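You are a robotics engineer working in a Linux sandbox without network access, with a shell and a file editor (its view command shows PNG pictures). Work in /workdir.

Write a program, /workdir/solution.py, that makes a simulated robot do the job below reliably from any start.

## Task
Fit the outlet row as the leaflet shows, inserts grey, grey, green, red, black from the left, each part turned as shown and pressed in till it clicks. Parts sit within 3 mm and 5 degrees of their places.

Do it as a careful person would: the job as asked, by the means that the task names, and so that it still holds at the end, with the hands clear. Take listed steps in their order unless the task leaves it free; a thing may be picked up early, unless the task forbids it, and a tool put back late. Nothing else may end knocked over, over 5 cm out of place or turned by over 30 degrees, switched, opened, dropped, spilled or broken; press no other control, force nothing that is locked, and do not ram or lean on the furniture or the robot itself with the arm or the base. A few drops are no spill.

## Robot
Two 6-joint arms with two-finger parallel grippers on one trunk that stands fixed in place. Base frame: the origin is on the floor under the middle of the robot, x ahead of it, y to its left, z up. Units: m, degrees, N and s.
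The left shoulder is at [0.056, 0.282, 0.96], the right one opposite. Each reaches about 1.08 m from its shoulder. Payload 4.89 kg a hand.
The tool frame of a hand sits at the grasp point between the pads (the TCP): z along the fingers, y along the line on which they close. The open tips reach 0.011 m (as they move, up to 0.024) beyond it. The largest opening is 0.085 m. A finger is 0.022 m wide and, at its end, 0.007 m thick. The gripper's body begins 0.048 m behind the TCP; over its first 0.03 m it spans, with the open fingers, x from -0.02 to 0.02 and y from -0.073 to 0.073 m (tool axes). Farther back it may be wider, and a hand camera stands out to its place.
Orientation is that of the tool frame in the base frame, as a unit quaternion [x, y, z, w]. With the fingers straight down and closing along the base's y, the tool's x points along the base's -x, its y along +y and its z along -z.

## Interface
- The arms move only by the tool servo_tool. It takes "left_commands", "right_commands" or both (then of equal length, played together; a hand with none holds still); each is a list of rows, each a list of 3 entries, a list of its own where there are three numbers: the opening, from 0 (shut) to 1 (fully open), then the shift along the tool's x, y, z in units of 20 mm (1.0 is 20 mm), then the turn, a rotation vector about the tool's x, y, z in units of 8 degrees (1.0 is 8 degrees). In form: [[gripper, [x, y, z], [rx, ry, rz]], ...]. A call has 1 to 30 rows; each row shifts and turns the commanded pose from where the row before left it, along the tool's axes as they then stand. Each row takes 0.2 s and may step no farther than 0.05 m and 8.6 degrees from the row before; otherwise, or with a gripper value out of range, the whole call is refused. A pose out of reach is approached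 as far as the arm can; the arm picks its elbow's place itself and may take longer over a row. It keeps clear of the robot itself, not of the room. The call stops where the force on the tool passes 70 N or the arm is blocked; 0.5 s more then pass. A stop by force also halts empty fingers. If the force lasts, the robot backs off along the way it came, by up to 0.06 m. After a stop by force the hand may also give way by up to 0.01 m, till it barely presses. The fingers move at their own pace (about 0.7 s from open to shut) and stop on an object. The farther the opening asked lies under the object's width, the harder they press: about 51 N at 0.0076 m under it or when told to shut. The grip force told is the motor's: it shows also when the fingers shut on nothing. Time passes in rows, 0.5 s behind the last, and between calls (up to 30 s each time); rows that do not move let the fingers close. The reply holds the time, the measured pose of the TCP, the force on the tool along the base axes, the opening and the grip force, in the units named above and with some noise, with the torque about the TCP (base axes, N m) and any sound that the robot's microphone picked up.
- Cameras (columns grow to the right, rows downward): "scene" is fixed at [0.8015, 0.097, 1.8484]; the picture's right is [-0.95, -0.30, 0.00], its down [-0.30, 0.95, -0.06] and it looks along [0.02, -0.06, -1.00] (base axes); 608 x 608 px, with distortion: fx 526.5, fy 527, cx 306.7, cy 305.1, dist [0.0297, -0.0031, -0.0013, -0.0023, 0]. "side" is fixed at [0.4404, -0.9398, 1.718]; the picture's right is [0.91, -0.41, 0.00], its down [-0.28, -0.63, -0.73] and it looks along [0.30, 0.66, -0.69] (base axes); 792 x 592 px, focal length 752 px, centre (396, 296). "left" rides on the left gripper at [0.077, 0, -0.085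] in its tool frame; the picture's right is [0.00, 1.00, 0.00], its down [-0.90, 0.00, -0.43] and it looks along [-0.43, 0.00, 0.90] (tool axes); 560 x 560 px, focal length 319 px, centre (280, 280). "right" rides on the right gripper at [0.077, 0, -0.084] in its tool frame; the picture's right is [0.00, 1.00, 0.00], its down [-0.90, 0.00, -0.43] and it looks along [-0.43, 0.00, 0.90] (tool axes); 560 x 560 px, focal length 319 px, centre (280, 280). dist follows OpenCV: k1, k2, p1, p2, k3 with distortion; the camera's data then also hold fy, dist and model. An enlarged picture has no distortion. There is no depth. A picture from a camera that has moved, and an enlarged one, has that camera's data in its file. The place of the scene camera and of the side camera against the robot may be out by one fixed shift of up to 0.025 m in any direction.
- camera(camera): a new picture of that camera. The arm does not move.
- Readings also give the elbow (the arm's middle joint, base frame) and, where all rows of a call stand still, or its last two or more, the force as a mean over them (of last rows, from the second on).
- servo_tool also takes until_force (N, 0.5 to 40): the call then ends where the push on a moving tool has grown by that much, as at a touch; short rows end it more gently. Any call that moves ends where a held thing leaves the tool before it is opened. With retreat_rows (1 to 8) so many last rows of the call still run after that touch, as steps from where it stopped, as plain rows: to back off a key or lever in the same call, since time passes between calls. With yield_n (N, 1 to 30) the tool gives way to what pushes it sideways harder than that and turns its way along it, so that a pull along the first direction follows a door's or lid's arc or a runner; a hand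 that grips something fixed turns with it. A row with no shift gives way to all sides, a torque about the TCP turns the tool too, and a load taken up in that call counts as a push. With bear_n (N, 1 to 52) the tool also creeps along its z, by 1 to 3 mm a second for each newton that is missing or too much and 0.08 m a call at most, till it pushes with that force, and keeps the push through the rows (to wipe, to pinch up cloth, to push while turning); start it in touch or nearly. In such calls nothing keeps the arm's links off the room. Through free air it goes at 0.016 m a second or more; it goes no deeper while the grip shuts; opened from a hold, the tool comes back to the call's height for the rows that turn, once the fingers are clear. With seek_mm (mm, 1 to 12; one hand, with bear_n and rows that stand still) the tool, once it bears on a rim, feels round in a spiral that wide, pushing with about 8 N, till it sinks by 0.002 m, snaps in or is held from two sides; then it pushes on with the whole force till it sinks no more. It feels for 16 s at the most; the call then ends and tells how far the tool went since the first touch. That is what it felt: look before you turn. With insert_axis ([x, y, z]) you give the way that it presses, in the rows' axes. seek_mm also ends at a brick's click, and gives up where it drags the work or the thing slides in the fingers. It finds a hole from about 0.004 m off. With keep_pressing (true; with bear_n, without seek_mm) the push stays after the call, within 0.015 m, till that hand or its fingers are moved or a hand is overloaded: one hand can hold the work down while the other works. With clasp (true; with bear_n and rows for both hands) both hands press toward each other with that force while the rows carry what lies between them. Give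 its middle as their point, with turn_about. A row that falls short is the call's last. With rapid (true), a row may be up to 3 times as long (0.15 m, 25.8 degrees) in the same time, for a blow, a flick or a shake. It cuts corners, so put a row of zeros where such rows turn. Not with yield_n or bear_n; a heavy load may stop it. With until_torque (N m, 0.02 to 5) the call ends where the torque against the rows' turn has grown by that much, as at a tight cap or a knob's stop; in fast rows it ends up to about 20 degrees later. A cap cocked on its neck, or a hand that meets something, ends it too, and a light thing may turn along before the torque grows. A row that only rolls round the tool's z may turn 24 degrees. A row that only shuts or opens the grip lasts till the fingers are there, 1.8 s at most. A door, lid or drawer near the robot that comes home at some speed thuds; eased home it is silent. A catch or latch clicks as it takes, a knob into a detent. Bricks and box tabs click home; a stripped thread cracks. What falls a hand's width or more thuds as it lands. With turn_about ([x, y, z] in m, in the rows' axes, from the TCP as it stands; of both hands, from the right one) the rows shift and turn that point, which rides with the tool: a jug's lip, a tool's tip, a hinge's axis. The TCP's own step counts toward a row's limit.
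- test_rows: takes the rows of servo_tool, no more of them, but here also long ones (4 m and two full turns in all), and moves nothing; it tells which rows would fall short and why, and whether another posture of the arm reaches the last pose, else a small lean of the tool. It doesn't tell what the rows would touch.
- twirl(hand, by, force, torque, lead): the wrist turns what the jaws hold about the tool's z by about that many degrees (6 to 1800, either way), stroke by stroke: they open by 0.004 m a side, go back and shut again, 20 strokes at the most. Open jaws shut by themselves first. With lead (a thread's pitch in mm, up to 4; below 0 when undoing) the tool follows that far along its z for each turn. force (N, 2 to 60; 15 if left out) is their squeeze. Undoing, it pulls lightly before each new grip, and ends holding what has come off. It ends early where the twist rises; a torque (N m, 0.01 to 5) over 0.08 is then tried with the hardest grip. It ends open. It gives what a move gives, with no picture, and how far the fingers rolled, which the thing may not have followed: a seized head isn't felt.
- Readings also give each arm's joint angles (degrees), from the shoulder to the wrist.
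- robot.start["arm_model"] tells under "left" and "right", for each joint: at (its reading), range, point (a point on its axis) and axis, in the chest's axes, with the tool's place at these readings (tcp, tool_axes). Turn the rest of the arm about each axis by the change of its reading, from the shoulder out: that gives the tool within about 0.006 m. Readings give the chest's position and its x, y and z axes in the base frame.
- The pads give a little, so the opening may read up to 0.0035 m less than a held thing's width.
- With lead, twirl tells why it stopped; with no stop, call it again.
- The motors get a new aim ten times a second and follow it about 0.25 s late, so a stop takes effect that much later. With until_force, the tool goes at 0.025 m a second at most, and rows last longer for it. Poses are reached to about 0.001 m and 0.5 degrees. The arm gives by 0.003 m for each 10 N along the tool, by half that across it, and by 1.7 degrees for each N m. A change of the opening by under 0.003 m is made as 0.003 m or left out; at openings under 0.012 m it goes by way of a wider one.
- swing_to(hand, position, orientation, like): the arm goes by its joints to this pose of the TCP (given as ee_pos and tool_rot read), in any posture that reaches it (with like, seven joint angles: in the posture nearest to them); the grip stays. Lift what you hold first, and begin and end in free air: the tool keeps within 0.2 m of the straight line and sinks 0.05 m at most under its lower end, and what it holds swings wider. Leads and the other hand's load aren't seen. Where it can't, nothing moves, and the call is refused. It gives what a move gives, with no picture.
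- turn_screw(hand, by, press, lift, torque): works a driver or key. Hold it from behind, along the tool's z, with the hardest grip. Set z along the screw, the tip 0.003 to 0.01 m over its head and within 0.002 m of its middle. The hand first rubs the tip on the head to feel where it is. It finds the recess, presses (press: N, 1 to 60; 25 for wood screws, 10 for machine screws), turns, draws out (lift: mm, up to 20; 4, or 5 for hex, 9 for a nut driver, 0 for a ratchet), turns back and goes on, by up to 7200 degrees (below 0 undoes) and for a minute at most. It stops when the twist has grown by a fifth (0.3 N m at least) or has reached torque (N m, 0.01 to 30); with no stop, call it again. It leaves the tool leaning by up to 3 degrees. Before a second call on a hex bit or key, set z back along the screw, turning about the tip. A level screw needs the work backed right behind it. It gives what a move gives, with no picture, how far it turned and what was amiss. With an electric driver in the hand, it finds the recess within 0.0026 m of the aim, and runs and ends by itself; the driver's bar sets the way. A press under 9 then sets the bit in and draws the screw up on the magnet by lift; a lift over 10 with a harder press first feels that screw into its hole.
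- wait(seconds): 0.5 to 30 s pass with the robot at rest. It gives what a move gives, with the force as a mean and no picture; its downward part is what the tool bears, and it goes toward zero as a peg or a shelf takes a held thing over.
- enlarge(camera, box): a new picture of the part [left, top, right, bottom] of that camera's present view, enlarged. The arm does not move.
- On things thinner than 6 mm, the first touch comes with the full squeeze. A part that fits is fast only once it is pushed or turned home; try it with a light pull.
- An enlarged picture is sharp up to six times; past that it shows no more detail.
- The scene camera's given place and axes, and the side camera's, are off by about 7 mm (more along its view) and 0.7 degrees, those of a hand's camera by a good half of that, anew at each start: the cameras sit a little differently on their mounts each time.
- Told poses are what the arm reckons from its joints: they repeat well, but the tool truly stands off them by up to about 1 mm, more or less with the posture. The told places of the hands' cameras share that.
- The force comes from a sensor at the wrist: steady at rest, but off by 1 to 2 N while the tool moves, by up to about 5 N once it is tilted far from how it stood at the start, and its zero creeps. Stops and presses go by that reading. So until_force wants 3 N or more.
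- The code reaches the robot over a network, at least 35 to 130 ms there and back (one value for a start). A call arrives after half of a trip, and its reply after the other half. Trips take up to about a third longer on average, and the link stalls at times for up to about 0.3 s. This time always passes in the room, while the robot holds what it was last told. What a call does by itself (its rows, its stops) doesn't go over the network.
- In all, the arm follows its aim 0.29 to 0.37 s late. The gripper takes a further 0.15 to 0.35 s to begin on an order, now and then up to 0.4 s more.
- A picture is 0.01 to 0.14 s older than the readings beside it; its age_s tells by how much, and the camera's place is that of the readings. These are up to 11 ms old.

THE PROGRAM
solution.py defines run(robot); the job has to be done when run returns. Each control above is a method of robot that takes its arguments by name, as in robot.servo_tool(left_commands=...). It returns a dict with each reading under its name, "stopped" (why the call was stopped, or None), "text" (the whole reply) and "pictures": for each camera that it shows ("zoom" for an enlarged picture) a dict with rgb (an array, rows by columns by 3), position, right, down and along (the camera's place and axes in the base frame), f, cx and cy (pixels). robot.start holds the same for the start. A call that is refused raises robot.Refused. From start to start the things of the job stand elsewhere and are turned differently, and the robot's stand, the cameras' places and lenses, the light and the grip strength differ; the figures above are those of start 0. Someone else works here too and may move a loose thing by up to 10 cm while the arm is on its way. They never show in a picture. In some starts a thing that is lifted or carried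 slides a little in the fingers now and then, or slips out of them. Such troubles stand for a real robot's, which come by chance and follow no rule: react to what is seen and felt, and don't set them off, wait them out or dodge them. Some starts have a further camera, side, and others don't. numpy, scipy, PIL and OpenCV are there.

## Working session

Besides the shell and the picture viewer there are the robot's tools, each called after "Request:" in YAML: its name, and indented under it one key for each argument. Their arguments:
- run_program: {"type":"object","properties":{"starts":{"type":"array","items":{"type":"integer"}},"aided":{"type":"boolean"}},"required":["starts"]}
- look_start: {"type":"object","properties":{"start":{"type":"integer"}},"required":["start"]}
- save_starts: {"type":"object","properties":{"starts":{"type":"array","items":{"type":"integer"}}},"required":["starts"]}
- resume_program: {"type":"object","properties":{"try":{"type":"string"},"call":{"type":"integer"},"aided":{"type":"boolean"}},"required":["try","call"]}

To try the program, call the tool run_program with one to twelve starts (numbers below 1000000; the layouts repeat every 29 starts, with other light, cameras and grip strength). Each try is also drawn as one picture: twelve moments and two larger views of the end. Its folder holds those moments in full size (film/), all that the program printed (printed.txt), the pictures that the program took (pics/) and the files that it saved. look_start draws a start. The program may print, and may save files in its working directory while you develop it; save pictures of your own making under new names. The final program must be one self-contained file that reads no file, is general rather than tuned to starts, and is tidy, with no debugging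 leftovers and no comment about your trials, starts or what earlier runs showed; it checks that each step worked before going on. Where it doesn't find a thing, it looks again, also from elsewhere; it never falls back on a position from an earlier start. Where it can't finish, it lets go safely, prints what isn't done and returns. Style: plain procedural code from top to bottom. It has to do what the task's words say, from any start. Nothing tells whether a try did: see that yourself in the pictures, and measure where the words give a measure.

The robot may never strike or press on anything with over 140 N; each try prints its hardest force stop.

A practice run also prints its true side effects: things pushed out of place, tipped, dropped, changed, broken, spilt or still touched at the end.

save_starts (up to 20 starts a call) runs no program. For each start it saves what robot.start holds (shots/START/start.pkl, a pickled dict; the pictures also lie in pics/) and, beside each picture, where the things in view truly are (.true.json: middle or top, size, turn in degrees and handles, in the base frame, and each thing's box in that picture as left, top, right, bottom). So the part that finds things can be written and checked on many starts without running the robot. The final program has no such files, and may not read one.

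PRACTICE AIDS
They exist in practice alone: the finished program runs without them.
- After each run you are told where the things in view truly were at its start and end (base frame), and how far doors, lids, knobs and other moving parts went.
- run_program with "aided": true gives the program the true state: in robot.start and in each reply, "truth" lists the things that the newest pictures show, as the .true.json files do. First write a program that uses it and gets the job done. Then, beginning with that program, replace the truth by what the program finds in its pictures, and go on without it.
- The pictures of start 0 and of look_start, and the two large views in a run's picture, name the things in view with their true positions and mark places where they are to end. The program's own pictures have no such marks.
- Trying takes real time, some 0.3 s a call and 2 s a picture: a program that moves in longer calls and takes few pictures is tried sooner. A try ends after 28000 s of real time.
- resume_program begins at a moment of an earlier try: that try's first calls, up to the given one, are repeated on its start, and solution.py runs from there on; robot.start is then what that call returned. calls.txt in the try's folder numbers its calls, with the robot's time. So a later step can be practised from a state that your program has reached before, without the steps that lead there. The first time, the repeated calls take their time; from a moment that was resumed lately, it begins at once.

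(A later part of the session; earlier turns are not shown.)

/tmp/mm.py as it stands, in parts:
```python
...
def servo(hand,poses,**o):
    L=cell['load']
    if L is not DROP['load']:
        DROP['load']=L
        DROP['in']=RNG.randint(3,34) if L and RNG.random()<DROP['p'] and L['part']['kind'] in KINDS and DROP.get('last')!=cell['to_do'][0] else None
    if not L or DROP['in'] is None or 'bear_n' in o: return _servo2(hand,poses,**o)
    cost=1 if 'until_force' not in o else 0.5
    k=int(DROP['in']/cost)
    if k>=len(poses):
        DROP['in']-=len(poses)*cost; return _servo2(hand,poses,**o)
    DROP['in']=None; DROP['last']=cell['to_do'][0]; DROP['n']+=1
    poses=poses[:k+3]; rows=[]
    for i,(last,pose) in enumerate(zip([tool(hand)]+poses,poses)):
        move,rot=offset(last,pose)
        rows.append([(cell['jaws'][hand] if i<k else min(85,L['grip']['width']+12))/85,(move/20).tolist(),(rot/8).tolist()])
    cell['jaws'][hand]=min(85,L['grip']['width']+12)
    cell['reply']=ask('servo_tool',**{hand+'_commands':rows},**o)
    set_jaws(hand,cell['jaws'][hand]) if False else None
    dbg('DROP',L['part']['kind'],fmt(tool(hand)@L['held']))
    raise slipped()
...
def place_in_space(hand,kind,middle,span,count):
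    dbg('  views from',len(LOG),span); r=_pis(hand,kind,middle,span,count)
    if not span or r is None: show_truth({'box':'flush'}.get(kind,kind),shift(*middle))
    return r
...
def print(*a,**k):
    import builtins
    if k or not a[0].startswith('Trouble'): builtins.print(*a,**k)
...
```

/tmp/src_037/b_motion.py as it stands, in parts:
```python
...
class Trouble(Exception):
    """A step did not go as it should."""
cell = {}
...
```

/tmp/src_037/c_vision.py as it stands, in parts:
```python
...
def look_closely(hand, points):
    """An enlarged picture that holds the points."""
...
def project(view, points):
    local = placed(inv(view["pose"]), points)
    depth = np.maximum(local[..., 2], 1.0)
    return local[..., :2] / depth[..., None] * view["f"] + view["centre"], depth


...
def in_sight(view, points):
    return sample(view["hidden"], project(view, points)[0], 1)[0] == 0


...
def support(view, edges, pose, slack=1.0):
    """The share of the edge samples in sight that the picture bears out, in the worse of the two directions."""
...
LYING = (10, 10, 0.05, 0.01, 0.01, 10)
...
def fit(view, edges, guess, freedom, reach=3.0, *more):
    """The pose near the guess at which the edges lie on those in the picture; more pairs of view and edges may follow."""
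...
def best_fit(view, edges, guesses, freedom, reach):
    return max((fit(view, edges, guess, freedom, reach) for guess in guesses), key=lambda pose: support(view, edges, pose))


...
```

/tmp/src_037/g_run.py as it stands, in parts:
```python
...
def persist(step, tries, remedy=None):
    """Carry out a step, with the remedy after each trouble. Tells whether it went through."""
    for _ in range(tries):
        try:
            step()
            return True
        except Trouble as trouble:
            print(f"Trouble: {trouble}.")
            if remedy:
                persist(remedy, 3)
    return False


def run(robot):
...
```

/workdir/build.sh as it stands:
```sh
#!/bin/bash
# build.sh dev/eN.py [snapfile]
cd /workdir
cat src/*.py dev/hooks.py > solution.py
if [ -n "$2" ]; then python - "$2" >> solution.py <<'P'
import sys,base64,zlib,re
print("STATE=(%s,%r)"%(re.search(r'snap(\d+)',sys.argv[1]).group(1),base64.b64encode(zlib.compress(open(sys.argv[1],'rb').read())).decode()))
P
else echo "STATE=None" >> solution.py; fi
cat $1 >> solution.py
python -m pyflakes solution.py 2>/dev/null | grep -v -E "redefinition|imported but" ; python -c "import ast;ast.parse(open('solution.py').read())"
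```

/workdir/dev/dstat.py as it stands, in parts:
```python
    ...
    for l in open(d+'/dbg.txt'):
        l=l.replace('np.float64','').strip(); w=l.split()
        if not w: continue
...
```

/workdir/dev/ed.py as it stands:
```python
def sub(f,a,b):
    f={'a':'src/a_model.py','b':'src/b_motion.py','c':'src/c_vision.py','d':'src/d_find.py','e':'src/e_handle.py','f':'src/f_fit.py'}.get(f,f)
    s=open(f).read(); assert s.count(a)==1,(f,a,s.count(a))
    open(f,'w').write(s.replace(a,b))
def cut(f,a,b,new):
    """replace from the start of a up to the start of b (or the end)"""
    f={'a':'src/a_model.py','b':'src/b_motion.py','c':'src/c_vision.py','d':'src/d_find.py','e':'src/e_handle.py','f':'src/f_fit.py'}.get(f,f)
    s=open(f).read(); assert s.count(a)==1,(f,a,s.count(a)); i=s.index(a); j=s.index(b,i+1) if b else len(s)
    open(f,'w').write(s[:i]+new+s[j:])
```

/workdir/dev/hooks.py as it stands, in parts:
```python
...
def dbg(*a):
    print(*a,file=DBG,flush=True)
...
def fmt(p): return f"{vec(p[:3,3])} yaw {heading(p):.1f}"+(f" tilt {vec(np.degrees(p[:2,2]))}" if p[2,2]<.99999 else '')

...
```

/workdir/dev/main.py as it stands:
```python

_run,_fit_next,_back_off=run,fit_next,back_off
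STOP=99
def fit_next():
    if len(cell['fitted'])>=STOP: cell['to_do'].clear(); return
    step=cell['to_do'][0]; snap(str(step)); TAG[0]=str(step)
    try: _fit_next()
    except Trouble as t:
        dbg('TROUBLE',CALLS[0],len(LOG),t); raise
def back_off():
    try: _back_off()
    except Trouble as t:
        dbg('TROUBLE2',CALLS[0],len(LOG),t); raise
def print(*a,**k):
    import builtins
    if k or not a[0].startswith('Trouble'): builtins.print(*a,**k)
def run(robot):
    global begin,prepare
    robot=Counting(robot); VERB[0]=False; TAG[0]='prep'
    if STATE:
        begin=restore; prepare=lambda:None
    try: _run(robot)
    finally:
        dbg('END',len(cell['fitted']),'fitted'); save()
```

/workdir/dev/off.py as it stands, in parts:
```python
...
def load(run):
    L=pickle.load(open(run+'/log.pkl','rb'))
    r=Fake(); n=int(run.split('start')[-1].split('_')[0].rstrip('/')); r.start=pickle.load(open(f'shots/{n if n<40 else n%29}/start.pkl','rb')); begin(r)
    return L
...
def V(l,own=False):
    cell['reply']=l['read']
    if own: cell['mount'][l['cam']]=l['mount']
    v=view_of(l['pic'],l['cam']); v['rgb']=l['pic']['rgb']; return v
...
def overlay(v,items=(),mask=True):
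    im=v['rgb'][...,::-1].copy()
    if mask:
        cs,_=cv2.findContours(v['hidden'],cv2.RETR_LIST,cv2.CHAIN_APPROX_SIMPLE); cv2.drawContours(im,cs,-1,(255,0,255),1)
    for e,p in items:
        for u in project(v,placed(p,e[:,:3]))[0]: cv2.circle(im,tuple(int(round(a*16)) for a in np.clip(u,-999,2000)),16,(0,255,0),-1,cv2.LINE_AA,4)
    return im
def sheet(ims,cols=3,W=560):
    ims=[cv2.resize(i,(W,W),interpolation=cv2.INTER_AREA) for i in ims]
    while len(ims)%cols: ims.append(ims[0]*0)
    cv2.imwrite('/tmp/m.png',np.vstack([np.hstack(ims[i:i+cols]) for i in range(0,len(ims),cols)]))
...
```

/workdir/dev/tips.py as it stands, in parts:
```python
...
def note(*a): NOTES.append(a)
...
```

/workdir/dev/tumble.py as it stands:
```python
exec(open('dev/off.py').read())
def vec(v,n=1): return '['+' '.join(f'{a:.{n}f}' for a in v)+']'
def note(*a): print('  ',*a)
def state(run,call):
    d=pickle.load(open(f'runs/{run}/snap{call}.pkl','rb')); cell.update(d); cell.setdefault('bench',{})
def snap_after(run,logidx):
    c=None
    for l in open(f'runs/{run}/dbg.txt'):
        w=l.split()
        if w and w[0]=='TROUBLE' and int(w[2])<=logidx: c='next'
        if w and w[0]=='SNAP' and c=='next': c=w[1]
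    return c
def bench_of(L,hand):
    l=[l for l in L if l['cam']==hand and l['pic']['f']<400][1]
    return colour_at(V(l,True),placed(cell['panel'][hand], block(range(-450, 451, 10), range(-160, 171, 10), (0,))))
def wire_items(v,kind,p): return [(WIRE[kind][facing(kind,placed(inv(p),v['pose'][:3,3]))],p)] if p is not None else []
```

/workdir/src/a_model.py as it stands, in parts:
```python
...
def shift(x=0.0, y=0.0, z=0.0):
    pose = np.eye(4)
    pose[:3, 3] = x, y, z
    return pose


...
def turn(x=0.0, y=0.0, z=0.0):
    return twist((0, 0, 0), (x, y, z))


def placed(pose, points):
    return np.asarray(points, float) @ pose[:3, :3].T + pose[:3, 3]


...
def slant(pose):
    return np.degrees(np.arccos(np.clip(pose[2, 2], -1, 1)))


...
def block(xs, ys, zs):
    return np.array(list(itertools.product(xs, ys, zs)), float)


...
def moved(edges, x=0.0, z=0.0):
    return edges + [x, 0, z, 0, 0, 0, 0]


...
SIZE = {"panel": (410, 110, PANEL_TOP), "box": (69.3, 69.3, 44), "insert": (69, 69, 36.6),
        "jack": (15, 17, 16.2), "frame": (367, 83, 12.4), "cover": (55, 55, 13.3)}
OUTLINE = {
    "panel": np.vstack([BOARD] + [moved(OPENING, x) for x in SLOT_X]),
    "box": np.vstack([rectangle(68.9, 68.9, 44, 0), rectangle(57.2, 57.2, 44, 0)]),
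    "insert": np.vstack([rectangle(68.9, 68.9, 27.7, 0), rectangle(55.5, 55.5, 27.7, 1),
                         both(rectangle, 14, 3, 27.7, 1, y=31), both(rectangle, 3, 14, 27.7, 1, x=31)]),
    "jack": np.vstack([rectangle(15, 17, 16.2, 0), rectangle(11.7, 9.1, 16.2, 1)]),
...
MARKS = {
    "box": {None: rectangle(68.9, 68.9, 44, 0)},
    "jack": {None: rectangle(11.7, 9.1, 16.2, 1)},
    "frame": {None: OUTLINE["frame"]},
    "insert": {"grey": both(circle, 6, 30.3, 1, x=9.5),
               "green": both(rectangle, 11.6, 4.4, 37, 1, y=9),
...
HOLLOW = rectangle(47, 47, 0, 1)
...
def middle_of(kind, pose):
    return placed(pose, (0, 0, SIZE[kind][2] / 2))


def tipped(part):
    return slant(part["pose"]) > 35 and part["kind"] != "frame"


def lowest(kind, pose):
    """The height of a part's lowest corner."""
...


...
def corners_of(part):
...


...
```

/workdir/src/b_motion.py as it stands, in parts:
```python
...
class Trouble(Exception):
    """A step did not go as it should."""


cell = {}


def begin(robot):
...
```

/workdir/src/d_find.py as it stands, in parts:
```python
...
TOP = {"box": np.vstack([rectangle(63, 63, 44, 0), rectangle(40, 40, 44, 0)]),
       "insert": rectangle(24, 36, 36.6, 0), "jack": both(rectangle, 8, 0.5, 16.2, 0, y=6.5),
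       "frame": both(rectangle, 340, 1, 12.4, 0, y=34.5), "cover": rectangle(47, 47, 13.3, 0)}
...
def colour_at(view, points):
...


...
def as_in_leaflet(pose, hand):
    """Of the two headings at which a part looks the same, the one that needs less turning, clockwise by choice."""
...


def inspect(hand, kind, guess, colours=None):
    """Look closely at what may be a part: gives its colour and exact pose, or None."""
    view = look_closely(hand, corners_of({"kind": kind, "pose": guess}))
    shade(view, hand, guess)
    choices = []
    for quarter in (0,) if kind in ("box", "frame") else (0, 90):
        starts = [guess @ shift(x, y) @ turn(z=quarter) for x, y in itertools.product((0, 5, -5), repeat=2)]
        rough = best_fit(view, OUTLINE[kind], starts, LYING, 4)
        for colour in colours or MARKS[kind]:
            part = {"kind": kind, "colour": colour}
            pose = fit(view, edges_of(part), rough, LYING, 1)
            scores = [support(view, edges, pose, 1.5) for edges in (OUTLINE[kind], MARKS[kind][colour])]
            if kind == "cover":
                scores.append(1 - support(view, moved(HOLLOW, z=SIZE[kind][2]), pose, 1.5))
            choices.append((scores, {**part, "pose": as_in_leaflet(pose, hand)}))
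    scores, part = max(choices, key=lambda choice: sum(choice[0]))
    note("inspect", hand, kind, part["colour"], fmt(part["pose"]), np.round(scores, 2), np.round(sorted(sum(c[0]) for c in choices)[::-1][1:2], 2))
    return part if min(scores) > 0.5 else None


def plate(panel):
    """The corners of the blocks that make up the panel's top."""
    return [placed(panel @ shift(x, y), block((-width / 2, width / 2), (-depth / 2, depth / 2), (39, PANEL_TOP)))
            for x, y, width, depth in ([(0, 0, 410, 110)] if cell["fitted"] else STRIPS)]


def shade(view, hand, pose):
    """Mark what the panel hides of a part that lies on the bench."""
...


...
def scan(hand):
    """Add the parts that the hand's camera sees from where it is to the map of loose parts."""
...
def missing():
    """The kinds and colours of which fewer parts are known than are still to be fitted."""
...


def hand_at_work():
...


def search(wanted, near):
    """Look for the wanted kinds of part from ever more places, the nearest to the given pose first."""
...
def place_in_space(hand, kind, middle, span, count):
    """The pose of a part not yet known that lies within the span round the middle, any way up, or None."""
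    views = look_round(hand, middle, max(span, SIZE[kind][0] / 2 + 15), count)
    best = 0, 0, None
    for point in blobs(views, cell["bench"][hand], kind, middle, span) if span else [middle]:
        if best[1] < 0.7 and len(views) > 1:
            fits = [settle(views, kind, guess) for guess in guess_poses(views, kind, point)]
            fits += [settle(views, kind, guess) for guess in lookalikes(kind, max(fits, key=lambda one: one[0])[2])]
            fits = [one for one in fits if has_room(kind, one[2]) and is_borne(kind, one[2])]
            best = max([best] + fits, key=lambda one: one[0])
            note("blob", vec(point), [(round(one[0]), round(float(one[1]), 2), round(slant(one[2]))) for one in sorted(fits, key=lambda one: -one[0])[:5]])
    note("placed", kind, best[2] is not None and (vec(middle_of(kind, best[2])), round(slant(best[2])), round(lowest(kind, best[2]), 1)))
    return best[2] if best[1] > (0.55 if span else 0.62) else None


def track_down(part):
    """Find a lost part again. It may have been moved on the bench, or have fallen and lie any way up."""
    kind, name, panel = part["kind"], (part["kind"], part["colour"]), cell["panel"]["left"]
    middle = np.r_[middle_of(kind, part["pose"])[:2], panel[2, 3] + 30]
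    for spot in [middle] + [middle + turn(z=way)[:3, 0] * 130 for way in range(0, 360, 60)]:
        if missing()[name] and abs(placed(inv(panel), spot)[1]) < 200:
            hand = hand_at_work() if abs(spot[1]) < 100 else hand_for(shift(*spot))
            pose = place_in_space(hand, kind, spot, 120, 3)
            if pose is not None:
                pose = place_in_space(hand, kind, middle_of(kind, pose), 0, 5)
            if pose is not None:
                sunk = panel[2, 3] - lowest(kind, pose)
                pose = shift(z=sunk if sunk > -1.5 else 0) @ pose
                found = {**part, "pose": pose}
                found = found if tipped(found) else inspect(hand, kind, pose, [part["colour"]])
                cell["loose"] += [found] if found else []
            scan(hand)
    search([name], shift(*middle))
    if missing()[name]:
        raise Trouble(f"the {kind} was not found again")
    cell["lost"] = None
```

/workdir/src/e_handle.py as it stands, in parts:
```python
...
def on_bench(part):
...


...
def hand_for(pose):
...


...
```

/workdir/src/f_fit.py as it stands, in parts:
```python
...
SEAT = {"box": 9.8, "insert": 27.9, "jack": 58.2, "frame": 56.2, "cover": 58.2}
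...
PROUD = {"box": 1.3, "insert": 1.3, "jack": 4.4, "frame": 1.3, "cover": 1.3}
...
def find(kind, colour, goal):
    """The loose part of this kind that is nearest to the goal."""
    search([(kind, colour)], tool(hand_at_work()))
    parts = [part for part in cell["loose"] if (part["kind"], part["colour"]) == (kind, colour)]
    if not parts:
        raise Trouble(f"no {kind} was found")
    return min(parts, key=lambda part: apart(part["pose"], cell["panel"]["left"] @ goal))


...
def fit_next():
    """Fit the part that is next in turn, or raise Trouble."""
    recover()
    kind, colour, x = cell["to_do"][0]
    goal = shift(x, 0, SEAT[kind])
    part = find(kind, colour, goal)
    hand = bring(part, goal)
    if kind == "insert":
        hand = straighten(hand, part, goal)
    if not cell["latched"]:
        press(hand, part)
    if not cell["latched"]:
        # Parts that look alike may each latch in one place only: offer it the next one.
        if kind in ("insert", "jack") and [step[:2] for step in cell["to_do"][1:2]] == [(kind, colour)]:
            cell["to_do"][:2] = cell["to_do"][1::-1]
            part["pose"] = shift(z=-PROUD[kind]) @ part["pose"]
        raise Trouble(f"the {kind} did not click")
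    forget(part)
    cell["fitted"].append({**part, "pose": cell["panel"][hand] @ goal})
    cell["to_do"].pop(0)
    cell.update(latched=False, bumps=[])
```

```bash
cd /workdir; python dev/dstat.py 039 | cut -c1-330
```

```text
0 (0) END 18 fitted 
  DROP insert [820.5 70.7 773.7] @210/59 . (820,71,788 s0) 
  DROP insert [820.2 -0.8 799.0] @253/73 . (820,-1,788 s0) 
  DROP insert [820.5 -71.7 814.9] @298/86 . (820,-71,788 s0) 
  SLIP cover . none . (1020,-157,770 s73) none . (636,-95,746 s180) roll . (678,-90,767 s90) roll . (679,-92,746 s0)
1 (1) END 15 fitted !87 42 the box is not where it was! . (654,28,762 s0) 
  DROP box [818.9 71.4 755.4] @124/55 . (821,72,773 s0) 
  DROP box [819.9 -72.1 755.1] @167/68 . (820,-72,772 s0) 
  DROP insert [821.1 0.6 815.4] @310/97 . (826,4,808 s33) 
  DROP insert [879.3 118.7 823.7] @364/112 . (924,155,771 s0) 
  DROP jack [819.8 -131.6 799.7] @447/133 . (820,-132,806 s1) !482 143 the jack did not click! drag !486 143 the fingers met something above the jack! . (820,-132,806 s1) 
  DROP cover [819.1 141.2 812.3] @579/165 . (820,142,814 s4) 
  DROP cover [820.2 -1.0 812.5] @668/191 . (820,-1,806 s0) . (820,-1,806 s3) . (821,0,806 s1) . none . none . . (821,-1,806 s0) !852 277 the cover was not found again! . (821,0,806 s0) . (821,0,807 s1) . (821,1,806 s0) . (821,0,806 s1) . none . . (820,-1,806 s3) !1031 362 the cover was not found again! . (820,0,806 s4) . (821,0,
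2 (2) END 13 fitted 
  DROP insert [820.4 141.7 784.7] @182/55 . (820,141,787 s0) 
  DROP insert [819.6 -70.9 824.3] @293/80 . . . (902,79,771 s41) roll . (830,306,759 s0) 
  SLIP insert . (816,288,758 s0) 
  SLIP insert . (816,291,759 s0) 
  DROP cover [820.6 141.4 803.1] @528/149 . (820,141,806 s0) none . (820,141,806 s0) . (820,141,806 s0) . (820,71,803 s3) . (820,141,806 s0) . (820,141,806 s0) !748 267 the cover was not found again! . (820,141,806 s0) none . (820,141,806 s1) . (820,141,806 s0) . (820,141,806 s0) . (820,141,806 s0) . (820,141,806 s0) !967 385 th
4 (4) END 13 fitted 
  DROP box [819.8 143.5 795.8] @138/48 . (820,142,773 s0) 
  DROP insert [819.0 -69.4 813.8] @279/78 . (820,-71,788 s0) 
  DROP insert [809.5 -105.0 825.4] @325/91 . (663,-62,759 s0) 
  DROP frame [819.7 0.5 796.7] @416/114 . (820,1,803 s0) 
  DROP cover [820.5 141.8 828.0] @454/125 . (820,142,806 s1) . (820,142,806 s1) . . (820,142,806 s1) . (820,142,806 s1) . (820,142,806 s0) . (820,142,806 s0) !671 241 the cover was not found again! . (820,142,806 s1) . (820,142,806 s1) none . (820,142,806 s1) . (820,142,806 s0) . (820,142,806 s0) . (820,142,806 s1) !889 359 the 
9 (9) END 18 fitted 
  DROP box [819.4 69.7 795.8] @96/42 . (820,70,773 s0) 
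  DROP box [820.3 -72.0 758.3] @139/55 . (821,-72,774 s0) 
  DROP box [821.4 -142.9 813.3] @199/69 . (822,-143,803 s8) 
  DROP insert [819.5 70.0 797.7] @287/89 . (819,70,788 s0) 
  DROP insert [818.9 -143.5 789.4] @382/112 . (821,-143,788 s0) 
  DROP frame [821.2 0.1 802.0] @459/133 . (821,-0,804 s0) !493 143 the frame did not click! 
  DROP cover [815.7 65.6 836.1] @511/144 . (810,-0,816 s0)
11 (11) END 18 fitted 
  DROP box [820.1 72.1 810.7] @95/40 . (820,70,803 s9) 
  DROP box [820.1 -71.2 757.5] @151/56 . (820,-71,772 s0) 
  DROP box [819.2 -140.8 810.6] @212/71 . (820,-139,802 s17) 
  SLIP insert . (689,233,758 s0) !287 96 the insert is not where it was! . (650,195,758 s0) 
  DROP insert [820.0 142.0 777.9] @326/109 . (820,142,788 s1) 
  DROP insert [997.3 366.5 824.0] @426/132 . (1002,362,767 s60) drag . (984,381,758 s0) 
  DROP cover [903.5 -245.2 833.9] @656/178 . (945,-320,746 s0)
```

```bash
cd /workdir; for s in 1 2 4; do grep -A400 "DROP cover \[820.[256]" runs/039_start$s/dbg.txt | grep "inspect.*cover" | grep " 79[0-9]\.\| 80[0-9]\." | head -4 | cut -c1-150; done; grep -B3 -A32 "TROUBLE 447" runs/039_start1/dbg.txt | grep -v -E "blob|views" | sed 's/np.float64//g' | cut -c1-170; grep -B12 -A8 "TROUBLE 493" runs/039_start9/dbg.txt | grep -v -E "blob|views" | sed 's/np.float64//g' | cut -c1-150
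```

```text
  inspect right cover green [820.5 -0.8 799.5] yaw -90.0 [0.5  0.67 1.  ] [1.5]
  inspect right cover green [819.6 -1.0 799.2] yaw 0.4 tilt [-2.9 -0.6] [0.54 0.   1.  ] [1.54]
  inspect left cover green [820.9 0.4 799.5] yaw -90.2 tilt [-0.5 0.3] [0.5  0.67 1.  ] [1.5]
  inspect right cover green [820.5 -0.8 799.2] yaw -89.8 tilt [0.3 -0.3] [0.5  0.67 1.  ] [1.5]
  inspect left cover grey [823.4 141.3 799.7] yaw 0.2 tilt [-0.2 0.1] [0.5  0.25 1.  ] [1.75]
  inspect left cover grey [822.9 141.0 799.6] yaw 0.2 [0.5  0.25 1.  ] [1.75]
  inspect left cover grey [823.0 141.0 799.7] yaw 0.3 tilt [-0.3 0.1] [0.5  0.25 1.  ] [1.75]
  inspect left cover grey [823.2 141.1 799.7] yaw 0.3 [0.5  0.25 1.  ] [1.75]
  inspect left cover grey [822.9 141.9 799.7] yaw 0.4 tilt [-0.6 0.4] [0.5  0.25 1.  ] [1.75]
  inspect left cover grey [823.4 141.8 799.7] yaw 0.4 tilt [-0.6 0.3] [0.5  0.29 1.  ] [1.79]
  inspect left cover grey [823.2 141.6 799.7] yaw 0.4 tilt [-0.5 0.3] [0.5  0.25 1.  ] [1.75]
  inspect left cover grey [823.4 141.7 799.7] yaw 0.7 tilt [-0.7 0.4] [0.5  0.25 1.  ] [1.75]
  held [0.20 0.17 -0.14] 1.0 free [-0.4 0.2 -0.4 0.0 1.0 -0.2] 1.0
  goal [0.32 -0.14 0.27] 0.98
DROP jack [819.8 -131.6 799.7] yaw -90.1 tilt [0.3 -0.3]
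TROUBLE 447 133 the jack slipped out of the fingers
SNAP 448 ('jack', None, 131.5)
  placed jack ('[820.3 -132.2 806.8]', 3, (798.1))
  placed jack ('[820.4 -132.2 806.2]', 1, (798.0))
  TRUE network jack [0.82, -0.132, 0.807] -90.0 0 [0.799, 0.815]
  inspect right jack None [820.1 -132.0 798.2] yaw -89.6 tilt [0.7 -0.4] [1. 1.] [0.75]
  press right [0.2 -0.0 -0.1 -0.2 -0.3 -0.3] NO CLICK
TROUBLE 482 143 the jack did not click
SNAP 483 ('jack', None, 152.5)
  drag right 4.4 [-0.1 -15.0 0.0] 0.0
TROUBLE 486 143 the fingers met something above the jack
SNAP 487 ('jack', None, 152.5)
  placed jack ('[820.8 -131.3 806.4]', 5, (797.6))
  placed jack ('[820.5 -132.1 806.2]', 1, (797.9))
  TRUE network jack [0.82, -0.132, 0.807] -90.0 0 [0.799, 0.815]
  inspect right jack None [820.5 -132.0 798.1] yaw -90.4 tilt [-0.4 1.0] [1. 1.] [0.75]
  direct right 0 [820.3 -131.4 832.1] yaw 89.6 tilt [-0.4 1.0]
  inspect right jack None [820.4 -132.4 798.1] yaw -90.1 tilt [-0.4 1.0] [1. 1.] [0.83]
  gripped 16.8 30.0 [0.1 -0.4 0.1]
  held [0.27 0.37 -0.18] 1.0 free [-0.7 0.4 -0.5 0.0 1.8 -0.2] 1.0
  goal [0.41 0.10 0.24] 0.9
  left over 5.6 of 6.2 [0.5 -0.5 -5.6 0.2 -0.0 0.0]
   522 882s r [819.8 -154.4 829.4] F [-2.4 0.9 3.0] w 16.8 30 ('bear_n', 40) ('seek_mm', 3) ('insert_axis', [-4.00119235532178e-06, 0.0028288429952125736, 0.9999959988076
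  left over -2.7 [0.1 -0.9 -2.7]
SNAP 524 ('jack', None, 131.5)
TROUBLE 459 133 the frame slipped out of the fingers
SNAP 460 ('frame', None, 0.0)
  placed frame ('[820.4 -0.1 804.3]', 0, (798.0))
  placed frame ('[820.6 -0.1 804.1]', 0, (797.7))
  TRUE five-way frame [0.82, 0.0, 0.804] -90.0 0 [0.797, 0.81]
  inspect right frame None [820.3 0.0 798.0] yaw -89.9 [0.97 0.97] []
  press right [0.5 0.3 0.2 0.1 -0.0 -0.0] NO CLICK
TROUBLE 493 143 the frame did not click
SNAP 494 ('frame', None, 0.0)
  press right [0.5 0.3 0.4 0.3 -0.9] click
SNAP 504 ('cover', 'grey', -142.0)
  direct right 10 [788.0 -276.7 767.8] yaw 68.4 tilt [-3.7 -9.3]
  inspect right cover grey [789.1 -274.2 740.8] yaw -21.6 [1.   0.96 1.  ] [2.5]
  gripped 55.3 20.0 [-0.1 -0.1 -0.8]
DROP cover [815.7 65.6 836.1] yaw -77.4
TROUBLE 511 144 the cover slipped out of the fingers
```

```bash
cd /workdir; python - <<'E'
exec(open('dev/ed.py').read())
cut('d','def inspect(hand, kind, guess, colours=None):','def plate(panel):','''def inspect(hand, kind, guess, colours=None):
    """Look closely at what may be a part: gives its colour and exact pose, or None."""
    view = look_closely(hand, corners_of({"kind": kind, "pose": guess}))
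    shade(view, hand, guess)
    outline, choices = OUTLINE[kind].copy(), []
    if not on_bench({"kind": kind, "pose": guess}):
        # A cover that has sunk into the frame shows only the top of its sides.
        rim = cell["panel"][hand][2, 3] + SEAT["frame"] + SIZE["frame"][2]
        outline[:, 6] = np.clip(placed(guess, outline[:, :3])[:, 2] - rim, 0, outline[:, 6])
    for quarter in (0,) if kind in ("box", "frame") else (0, 90):
        starts = [guess @ shift(x, y) @ turn(z=quarter) for x, y in itertools.product((0, 5, -5), repeat=2)]
        rough = best_fit(view, outline, starts, LYING, 4)
        for colour in colours or MARKS[kind]:
            marks = MARKS[kind][colour]
            pose = fit(view, np.vstack([outline, marks]) if colour else outline, rough, LYING, 1)
            scores = [support(view, edges, pose, 1.5) for edges in (outline, marks)]
            if kind == "cover":
                scores.append(1 - support(view, moved(HOLLOW, z=SIZE[kind][2]), pose, 1.5))
            choices.append((scores, {"kind": kind, "colour": colour, "pose": as_in_leaflet(pose, hand)}))
    scores, part = max(choices, key=lambda choice: sum(choice[0]))
    note("inspect", hand, kind, part["colour"], fmt(part["pose"]), np.round(scores, 2), np.round(sorted(sum(c[0]) for c in choices)[::-1][1:2], 2))
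    return part if min(scores) > 0.5 else None


''')
sub('f','''            part["pose"] = shift(z=-PROUD[kind]) @ part["pose"]
''','''            part["pose"][2, 3] = (cell["panel"][hand] @ goal)[2, 3]
''')
E
sed 's/np.float64//g' runs/039_start2/dbg.txt | grep -B14 -A3 "placed cover ('\[8[12][0-9].[0-9] 7[01]" | cut -c1-130 | head -40
```

```text
  views from 194 120
  blob [810.6 141.4 820.1] [(42, 0.52, 176), (42, 0.52, 176), (37, 0.6, 6), (37, 0.48, 179), (33, 0.45, 178)]
  blob [806.6 229.4 836.1] [(-22, 0.32, 72), (-34, 0.27, 77)]
  blob [810.6 57.4 836.1] [(44, 0.6, 176), (33, 0.68, 43), (33, 0.62, 8), (29, 0.54, 172), (28, 0.62, 44)]
  blob [806.6 257.4 836.1] []
  blob [810.6 29.4 836.1] [(35, 0.41, 177), (34, 0.4, 177), (30, 0.5, 4), (20, 0.39, 170), (18, 0.38, 148)]
  blob [762.6 21.4 836.1] [(16, 0.42, 48), (-5, 0.43, 63), (-10, 0.39, 145), (-22, 0.33, 46)]
  blob [762.6 261.4 836.1] []
  blob [782.6 189.4 780.1] []
  blob [806.6 189.4 756.1] []
  blob [758.6 181.4 804.1] []
  placed cover ('[807.7 70.6 813.6]', 176, (804.7))
  views from 197 0
  blob [807.7 70.6 813.6] [(31, 0.53, 3), (-2, 0.45, 177), (-4, 0.44, 177), (-12, 0.43, 154), (-28, 0.4, 169)]
  placed cover ('[819.6 71.3 803.2]', 3, (794.6))
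  inspect left cover grey [1047.0 130.8 740.1] yaw 3.5 [0.42 0.   1.  ] [1.42]
  inspect left cover grey [1050.7 22.4 740.1] yaw -8.5 [0.5 0.  1. ] [1.5]
  inspect left cover grey [1050.5 74.9 740.1] yaw 3.5 [0.38 0.   1.  ] [1.38]
```

```bash
cd /workdir; cat > dev/shares.py <<'E'
import sys,re,glob
for d in sorted(glob.glob(f'runs/{sys.argv[1]}_start*')):
    L=[l.replace('np.float64','').strip() for l in open(d+'/dbg.txt')]; out=[]; n=0
    for i,l in enumerate(L):
        if l.startswith('DROP') or 'slipped' in l: n=0
        if l.startswith('views from'): first=i; second=l.endswith(' 0')
        if l.startswith('placed') and "'" in l and n<2:
            n+=1
            f=[eval(b[b.index('] ')+2:]) for b in L[first:i] if b.startswith('blob')]
            best=max([x for y in f for x in y]); m=re.search(r"placed (\w+) \('\[(\S+) (\S+) (\S+)\]', (\d+)",l)
            out.append(f"{best[1]}" if second else f"| {m[1]} z{float(m[4]):.0f} s{m[5]} b{len(f)} {best[1]}")
    print(d.split('start')[1],*out)
E
python dev/shares.py 039
```

```text
0 | insert z788 s0 b1 0.84 0.84 | insert z788 s0 b1 0.91 0.91 | insert z788 s0 b1 0.91 0.87 | cover z819 s76 b10 0.64 | cover z768 s69 b10 0.65
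1 | box z762 s0 b1 0.86 0.97 | box z772 s1 b5 0.74 0.82 | box z773 s1 b5 0.76 0.8 | insert z808 s33 b1 0.91 0.91 | insert z771 s1 b4 0.88 0.91 | jack z807 s3 b1 0.84 0.76 | cover z814 s5 b1 0.73 0.77 | cover z807 s5 b10 0.68 0.67
11 | box z803 s9 b1 0.91 0.89 | box z772 s1 b1 0.76 0.8 | box z802 s17 b1 0.9 0.9 | insert z758 s1 b1 0.86 0.85 | insert z787 s1 b1 0.81 0.87 | insert z767 s60 b1 0.86 0.81 | cover z746 s1 b1 1.0 0.9
2 | insert z788 s0 b1 0.85 0.83 | insert z820 s50 b10 0.45 | insert z784 s136 b10 0.49 | insert z758 s0 b1 0.96 0.94 | insert z759 s0 b1 0.93 0.94 | cover z807 s4 b1 0.76 0.82
4 | box z773 s1 b1 0.72 0.75 | insert z788 s1 b1 0.86 0.79 | insert z759 s1 b10 0.66 0.96 | frame z804 s0 b1 0.9 0.9 | cover z807 s1 b1 0.78 0.79
9 | box z773 s1 b1 0.77 0.79 | box z774 s1 b2 0.78 0.76 | box z803 s7 b1 0.86 0.87 | insert z788 s0 b2 0.86 0.82 | insert z788 s0 b1 0.97 0.93 | frame z804 s0 b2 0.96 0.93 | cover z817 s1 b1 1.0 0.92
```

```bash
cd /workdir; cat > /tmp/t.py <<'E'
exec(open('dev/tumble.py').read())
import re
def note(*a): N.append(a)
for run,snapn,idx,true,colour in (('039_start2',None,149,(820,141,799.6),'grey'),('039_start4',None,125,(820,142,799.6),'grey'),('039_start1',None,191,(820,-1,799.6),'green')):
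    L=load('runs/'+run); state(run,snap_after(run,idx)); P=cell['panel']['left']
    for i in range(idx,idx+9):
        v=V(L[i],True); hand=L[i]['cam']; look_closely=lambda *a: V(L[i],True); out=[]
        for name,xy,c in (('true',true[:2],colour),('ghost',(820,71 if colour=='grey' else -71),'grey' if colour=='grey' else 'red')):
            g=shift(*xy,799.6)@turn(z=-90); N=[]
            if in_sight(v,placed(g,OUTLINE['cover'][:,:3])).mean()<0.9: continue
            inspect(hand,'cover',g,[c]); col=colour_at(v,placed(g,TOP['cover'][:,:3]))/cell['bench'][hand]
            out.append(f"{name} {N[0][4].split('yaw')[1][:6]} {N[0][5]} {np.round(col,1)}")
        print(run[-1],i,*out)
E
python /tmp/t.py
```

```text
2 149 true  -90.0 [0.81 0.88 1.  ] [1.5 1.6 1.9] ghost  -1.17 [0.27 0.17 1.  ] [0.4 0.5 0.6]
2 150 true  -89.6 [0.5  0.21 1.  ] [1.5 1.6 1.9] ghost  -90.2 [0.5  0.33 0.68] [0.3 0.4 0.5]
2 151 true  -89.5 [1.   0.96 1.  ] [1.5 1.7 1.9]
2 152 true  -89.6 [0.5  0.04 1.  ] [1.4 1.6 1.9]
2 153 true  -89.6 [1.   0.92 1.  ] [1.5 1.7 2. ]
2 154 true  -89.6 [0.88 0.79 1.  ] [1.5 1.7 2. ]
2 155 true  -89.5 [0.5  0.08 1.  ] [1.5 1.6 1.9]
2 156 true  -89.7 [1. 1. 1.] [1.6 1.7 2. ]
2 157 true  -89.6 [1. 1. 1.] [1.5 1.7 2. ]
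4 125 true  -89.4 [0.69 0.79 1.  ] [1.8 2.  2.3] ghost  -0.17 [0.12 0.08 0.95] [0.6 0.7 0.8]
4 126 true  -89.3 [0.5  0.17 1.  ] [1.7 2.  2.3] ghost  -90.3 [0.5  0.33 0.95] [0.4 0.4 0.5]
4 127 true  -89.4 [0.81 0.96 1.  ] [1.8 2.1 2.4] ghost  -84.3 [0.24 0.12 0.9 ] [0.5 0.6 0.7]
4 128 true  -89.3 [0.5  0.17 1.  ] [1.7 1.9 2.2]
4 129 true  -89.4 [0.96 0.96 1.  ] [1.8 2.  2.3]
4 130 true  -89.3 [1.   0.88 1.  ] [1.8 2.1 2.4]
4 131 true  -89.4 [0.5  0.08 1.  ] [1.8 2.  2.4]
4 132 true  -89.3 [1.   0.88 1.  ] [1.8 2.  2.3]
4 133 true  -89.2 [0.92 0.83 1.  ] [1.8 2.  2.4]
1 191 true  -89.5 [0.5 1.  1. ] [1.1 1.2 1.6] ghost  -89.7 [0.46 0.17 1.  ] [0.7 0.4 0.5]
1 192 true  -90.1 [0.5  0.08 1.  ] [1.1 1.2 1.6] ghost  -90.3 [0.5  0.42 0.82] [0.5 0.4 0.5]
1 193 true  -90.2 [0.77 1.   1.  ] [1.1 1.2 1.6]
1 194 true  -90.1 [0.5 0.5 1. ] [1.1 1.2 1.6]
1 195 true  -90.2 [1. 1. 1.] [1.1 1.2 1.6]
1 196 true  -90.0 [0.96 0.67 1.  ] [1.1 1.2 1.6]
1 197 true  -90.0 [1. 1. 1.] [1.1 1.2 1.6]
1 198 true  -90.1 [1.   0.67 1.  ] [1.1 1.2 1.6]
1 199 true  -90.0 [1.   0.67 1.  ] [1.1 1.2 1.6]
```

```bash
cd /workdir; cat > /tmp/t.py <<'E'
exec(open('dev/tumble.py').read())
run='039_start2'; L=load('runs/'+run); state(run,snap_after(run,149)); ims=[]
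for i in (155,152,154):
    v=V(L[i],True); g=shift(820,141,799.6)@turn(z=-90)
    p=project(v,placed(g,block((-45,45),(-45,45),(10,))))[0]; a=np.clip(p.min(0).astype(int),0,None); h=int(np.ptp(p,axis=0).max())
    im=overlay(v,[(OUTLINE['cover'],g),(moved(OUTLINE['cover'],z=-4.3),g)],False)
    ims.append(im[a[1]:a[1]+h,a[0]:a[0]+h])
sheet(ims,3,450)
E
python /tmp/t.py
```

```text
(no output)
```

View /tmp/m.png

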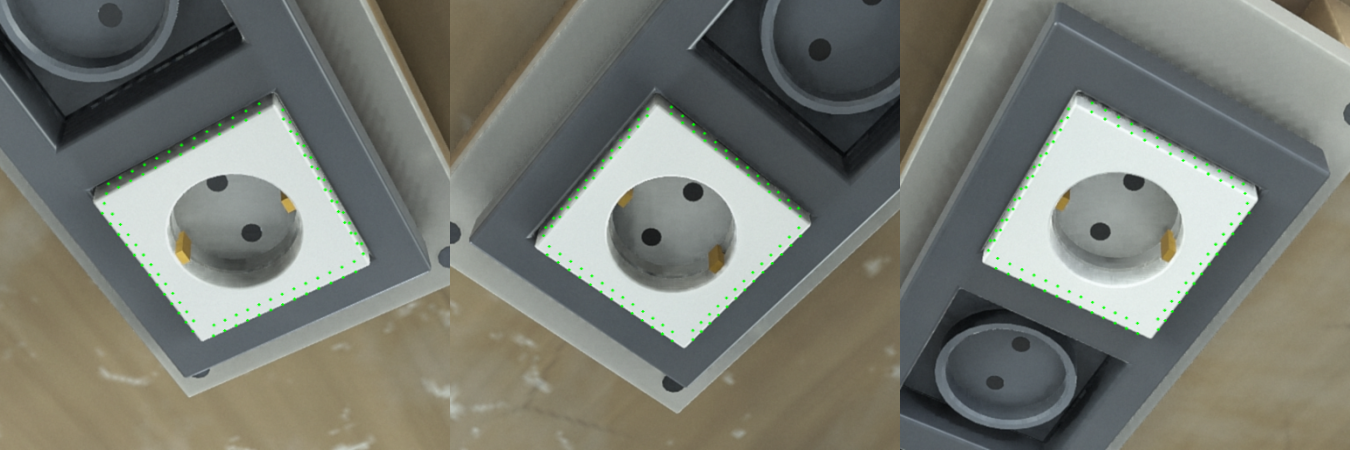

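```bash
cd /workdir; python - <<'E'
exec(open('dev/ed.py').read())
sub('d','''    outline, choices = OUTLINE[kind].copy(), []
    if not on_bench({"kind": kind, "pose": guess}):
        # A cover that has sunk into the frame shows only the top of its sides.
        rim = cell["panel"][hand][2, 3] + SEAT["frame"] + SIZE["frame"][2]
        outline[:, 6] = np.clip(placed(guess, outline[:, :3])[:, 2] - rim, 0, outline[:, 6])
''','''    outline, choices = OUTLINE[kind], []
    if kind == "cover" and not on_bench({"kind": kind, "pose": guess}):
        # Its sides show only down to the frame, and in the shade they may be as dark as that.
        rim = cell["panel"][hand][2, 3] + SEAT["frame"] + SIZE["frame"][2]
        walls = np.clip(placed(guess, outline[:, :3])[:, 2] - rim, 0, outline[:, 6])
        outline = np.vstack([np.c_[outline[:, :6], walls], np.c_[outline[:, :6], 0 * walls]])
''')
sub('d','''    return best[2] if best[1] > (0.55 if span else 0.62) else None''','''    return best[2] if best[1] > 0.62 or (best[1] > 0.55 and (span or slant(best[2]) < 35)) else None''')
cut('d','def track_down(part):',None,'''def track_down(part):
    """Find a lost part again. It may have been moved on the bench, or have fallen and lie any way up."""
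    kind, name, panel = part["kind"], (part["kind"], part["colour"]), cell["panel"]["left"]
    middle = np.r_[middle_of(kind, part["pose"])[:2], panel[2, 3] + 30]
    elsewhere = placed(panel, block(range(-450, 451, 150), (-120, 0, 120), (30,)))
    for spot in [middle] + sorted(elsewhere, key=lambda spot: norm(spot - middle)):
        if not missing()[name]:
            break
        hand = hand_at_work() if abs(spot[1]) < 100 else hand_for(shift(*spot))
        pose = place_in_space(hand, kind, spot, 120, 3)
        if pose is not None:
            pose = place_in_space(hand, kind, middle_of(kind, pose), 0, 5)
        if pose is not None:
            sunk = panel[2, 3] - lowest(kind, pose)
            pose = shift(z=sunk if sunk > -1.5 else 0) @ pose
            found = {**part, "pose": pose}
            found = found if tipped(found) else inspect(hand, kind, pose, [part["colour"]])
            cell["loose"] += [found] if found else []
        scan(hand)
    search([name], shift(*middle))
    if missing()[name]:
        raise Gone(f"the {kind} was not found again")
    cell["lost"] = None
''')
sub('b','''    """A step did not go as it should."""
''','''    """A step did not go as it should."""


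class Gone(Trouble):
    """A part was looked for everywhere in vain, so that it is no use trying again."""
''')
sub('f','''raise Trouble(f"no {kind} was found")''','''raise Gone(f"no {kind} was found")''')
sub('src/g_run.py','''            print(f"Trouble: {trouble}.")
            if remedy:
                persist(remedy, 3)
''','''            print(f"Trouble: {trouble}.")
            if remedy:
                persist(remedy, 3)
            if isinstance(trouble, Gone):
                break
''')
E
cat > /tmp/t.py <<'E'
exec(open('dev/tumble.py').read())
def note(*a): N.append(a)
for run,snapn,idx,true,colour in (('039_start2',None,149,(820,141,799.6),'grey'),('039_start4',None,125,(820,142,799.6),'grey'),('039_start1',None,191,(820,-1,799.6),'green')):
    L=load('runs/'+run); state(run,snap_after(run,idx)); P=cell['panel']['left']; out=[]
    for i in range(idx,idx+9):
        v=V(L[i],True); hand=L[i]['cam']; look_closely=lambda *a: V(L[i],True)
        for name,xy,c in (('T',true[:2],colour),('g',(820,71 if colour=='grey' else -71),'grey' if colour=='grey' else 'red')):
            g=shift(*xy,799.6)@turn(z=-90); N=[]
            if in_sight(v,placed(g,OUTLINE['cover'][:,:3])).mean()<0.9: continue
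            inspect(hand,'cover',g,[c]); out.append(f"{name}{N[0][5][:2]}")
    print(run[-1],*out)
E
python /tmp/t.py
```

```text
2 T[0.75 0.79] g[0.21 0.17] T[0.75 0.83] g[0.5  0.33] T[1.   0.96] T[0.9  0.92] T[1.   0.92] T[0.98 0.79] T[0.92 0.92] T[0.98 0.96] T[1. 1.]
4 T[0.87 0.79] g[0.23 0.  ] T[0.75 0.79] g[0.5  0.33] T[0.94 0.96] g[0.27 0.  ] T[0.88 0.96] T[0.85 0.96] T[0.92 0.88] T[0.94 0.83] T[1.   0.88] T[1.   0.83]
1 T[0.5 1. ] g[0.33 0.08] T[0.5 1. ] g[0.48 0.42] T[0.54 1.  ] T[0.79 0.67] T[0.75 1.  ] T[0.75 0.67] T[0.75 1.  ] T[0.75 0.67] T[0.75 0.67]
```

```bash
cd /workdir; sed -i 's/RNG.randint(3,34)/RNG.choice([RNG.randint(2,16),RNG.randint(2,16),RNG.randint(12,30)])/; s/'"'p':0.35/'p':0.45/" dev/drops.py; cat dev/drops.py dev/main.py > /tmp/mm.py; ./build.sh /tmp/mm.py
```

```text
(no output)
```

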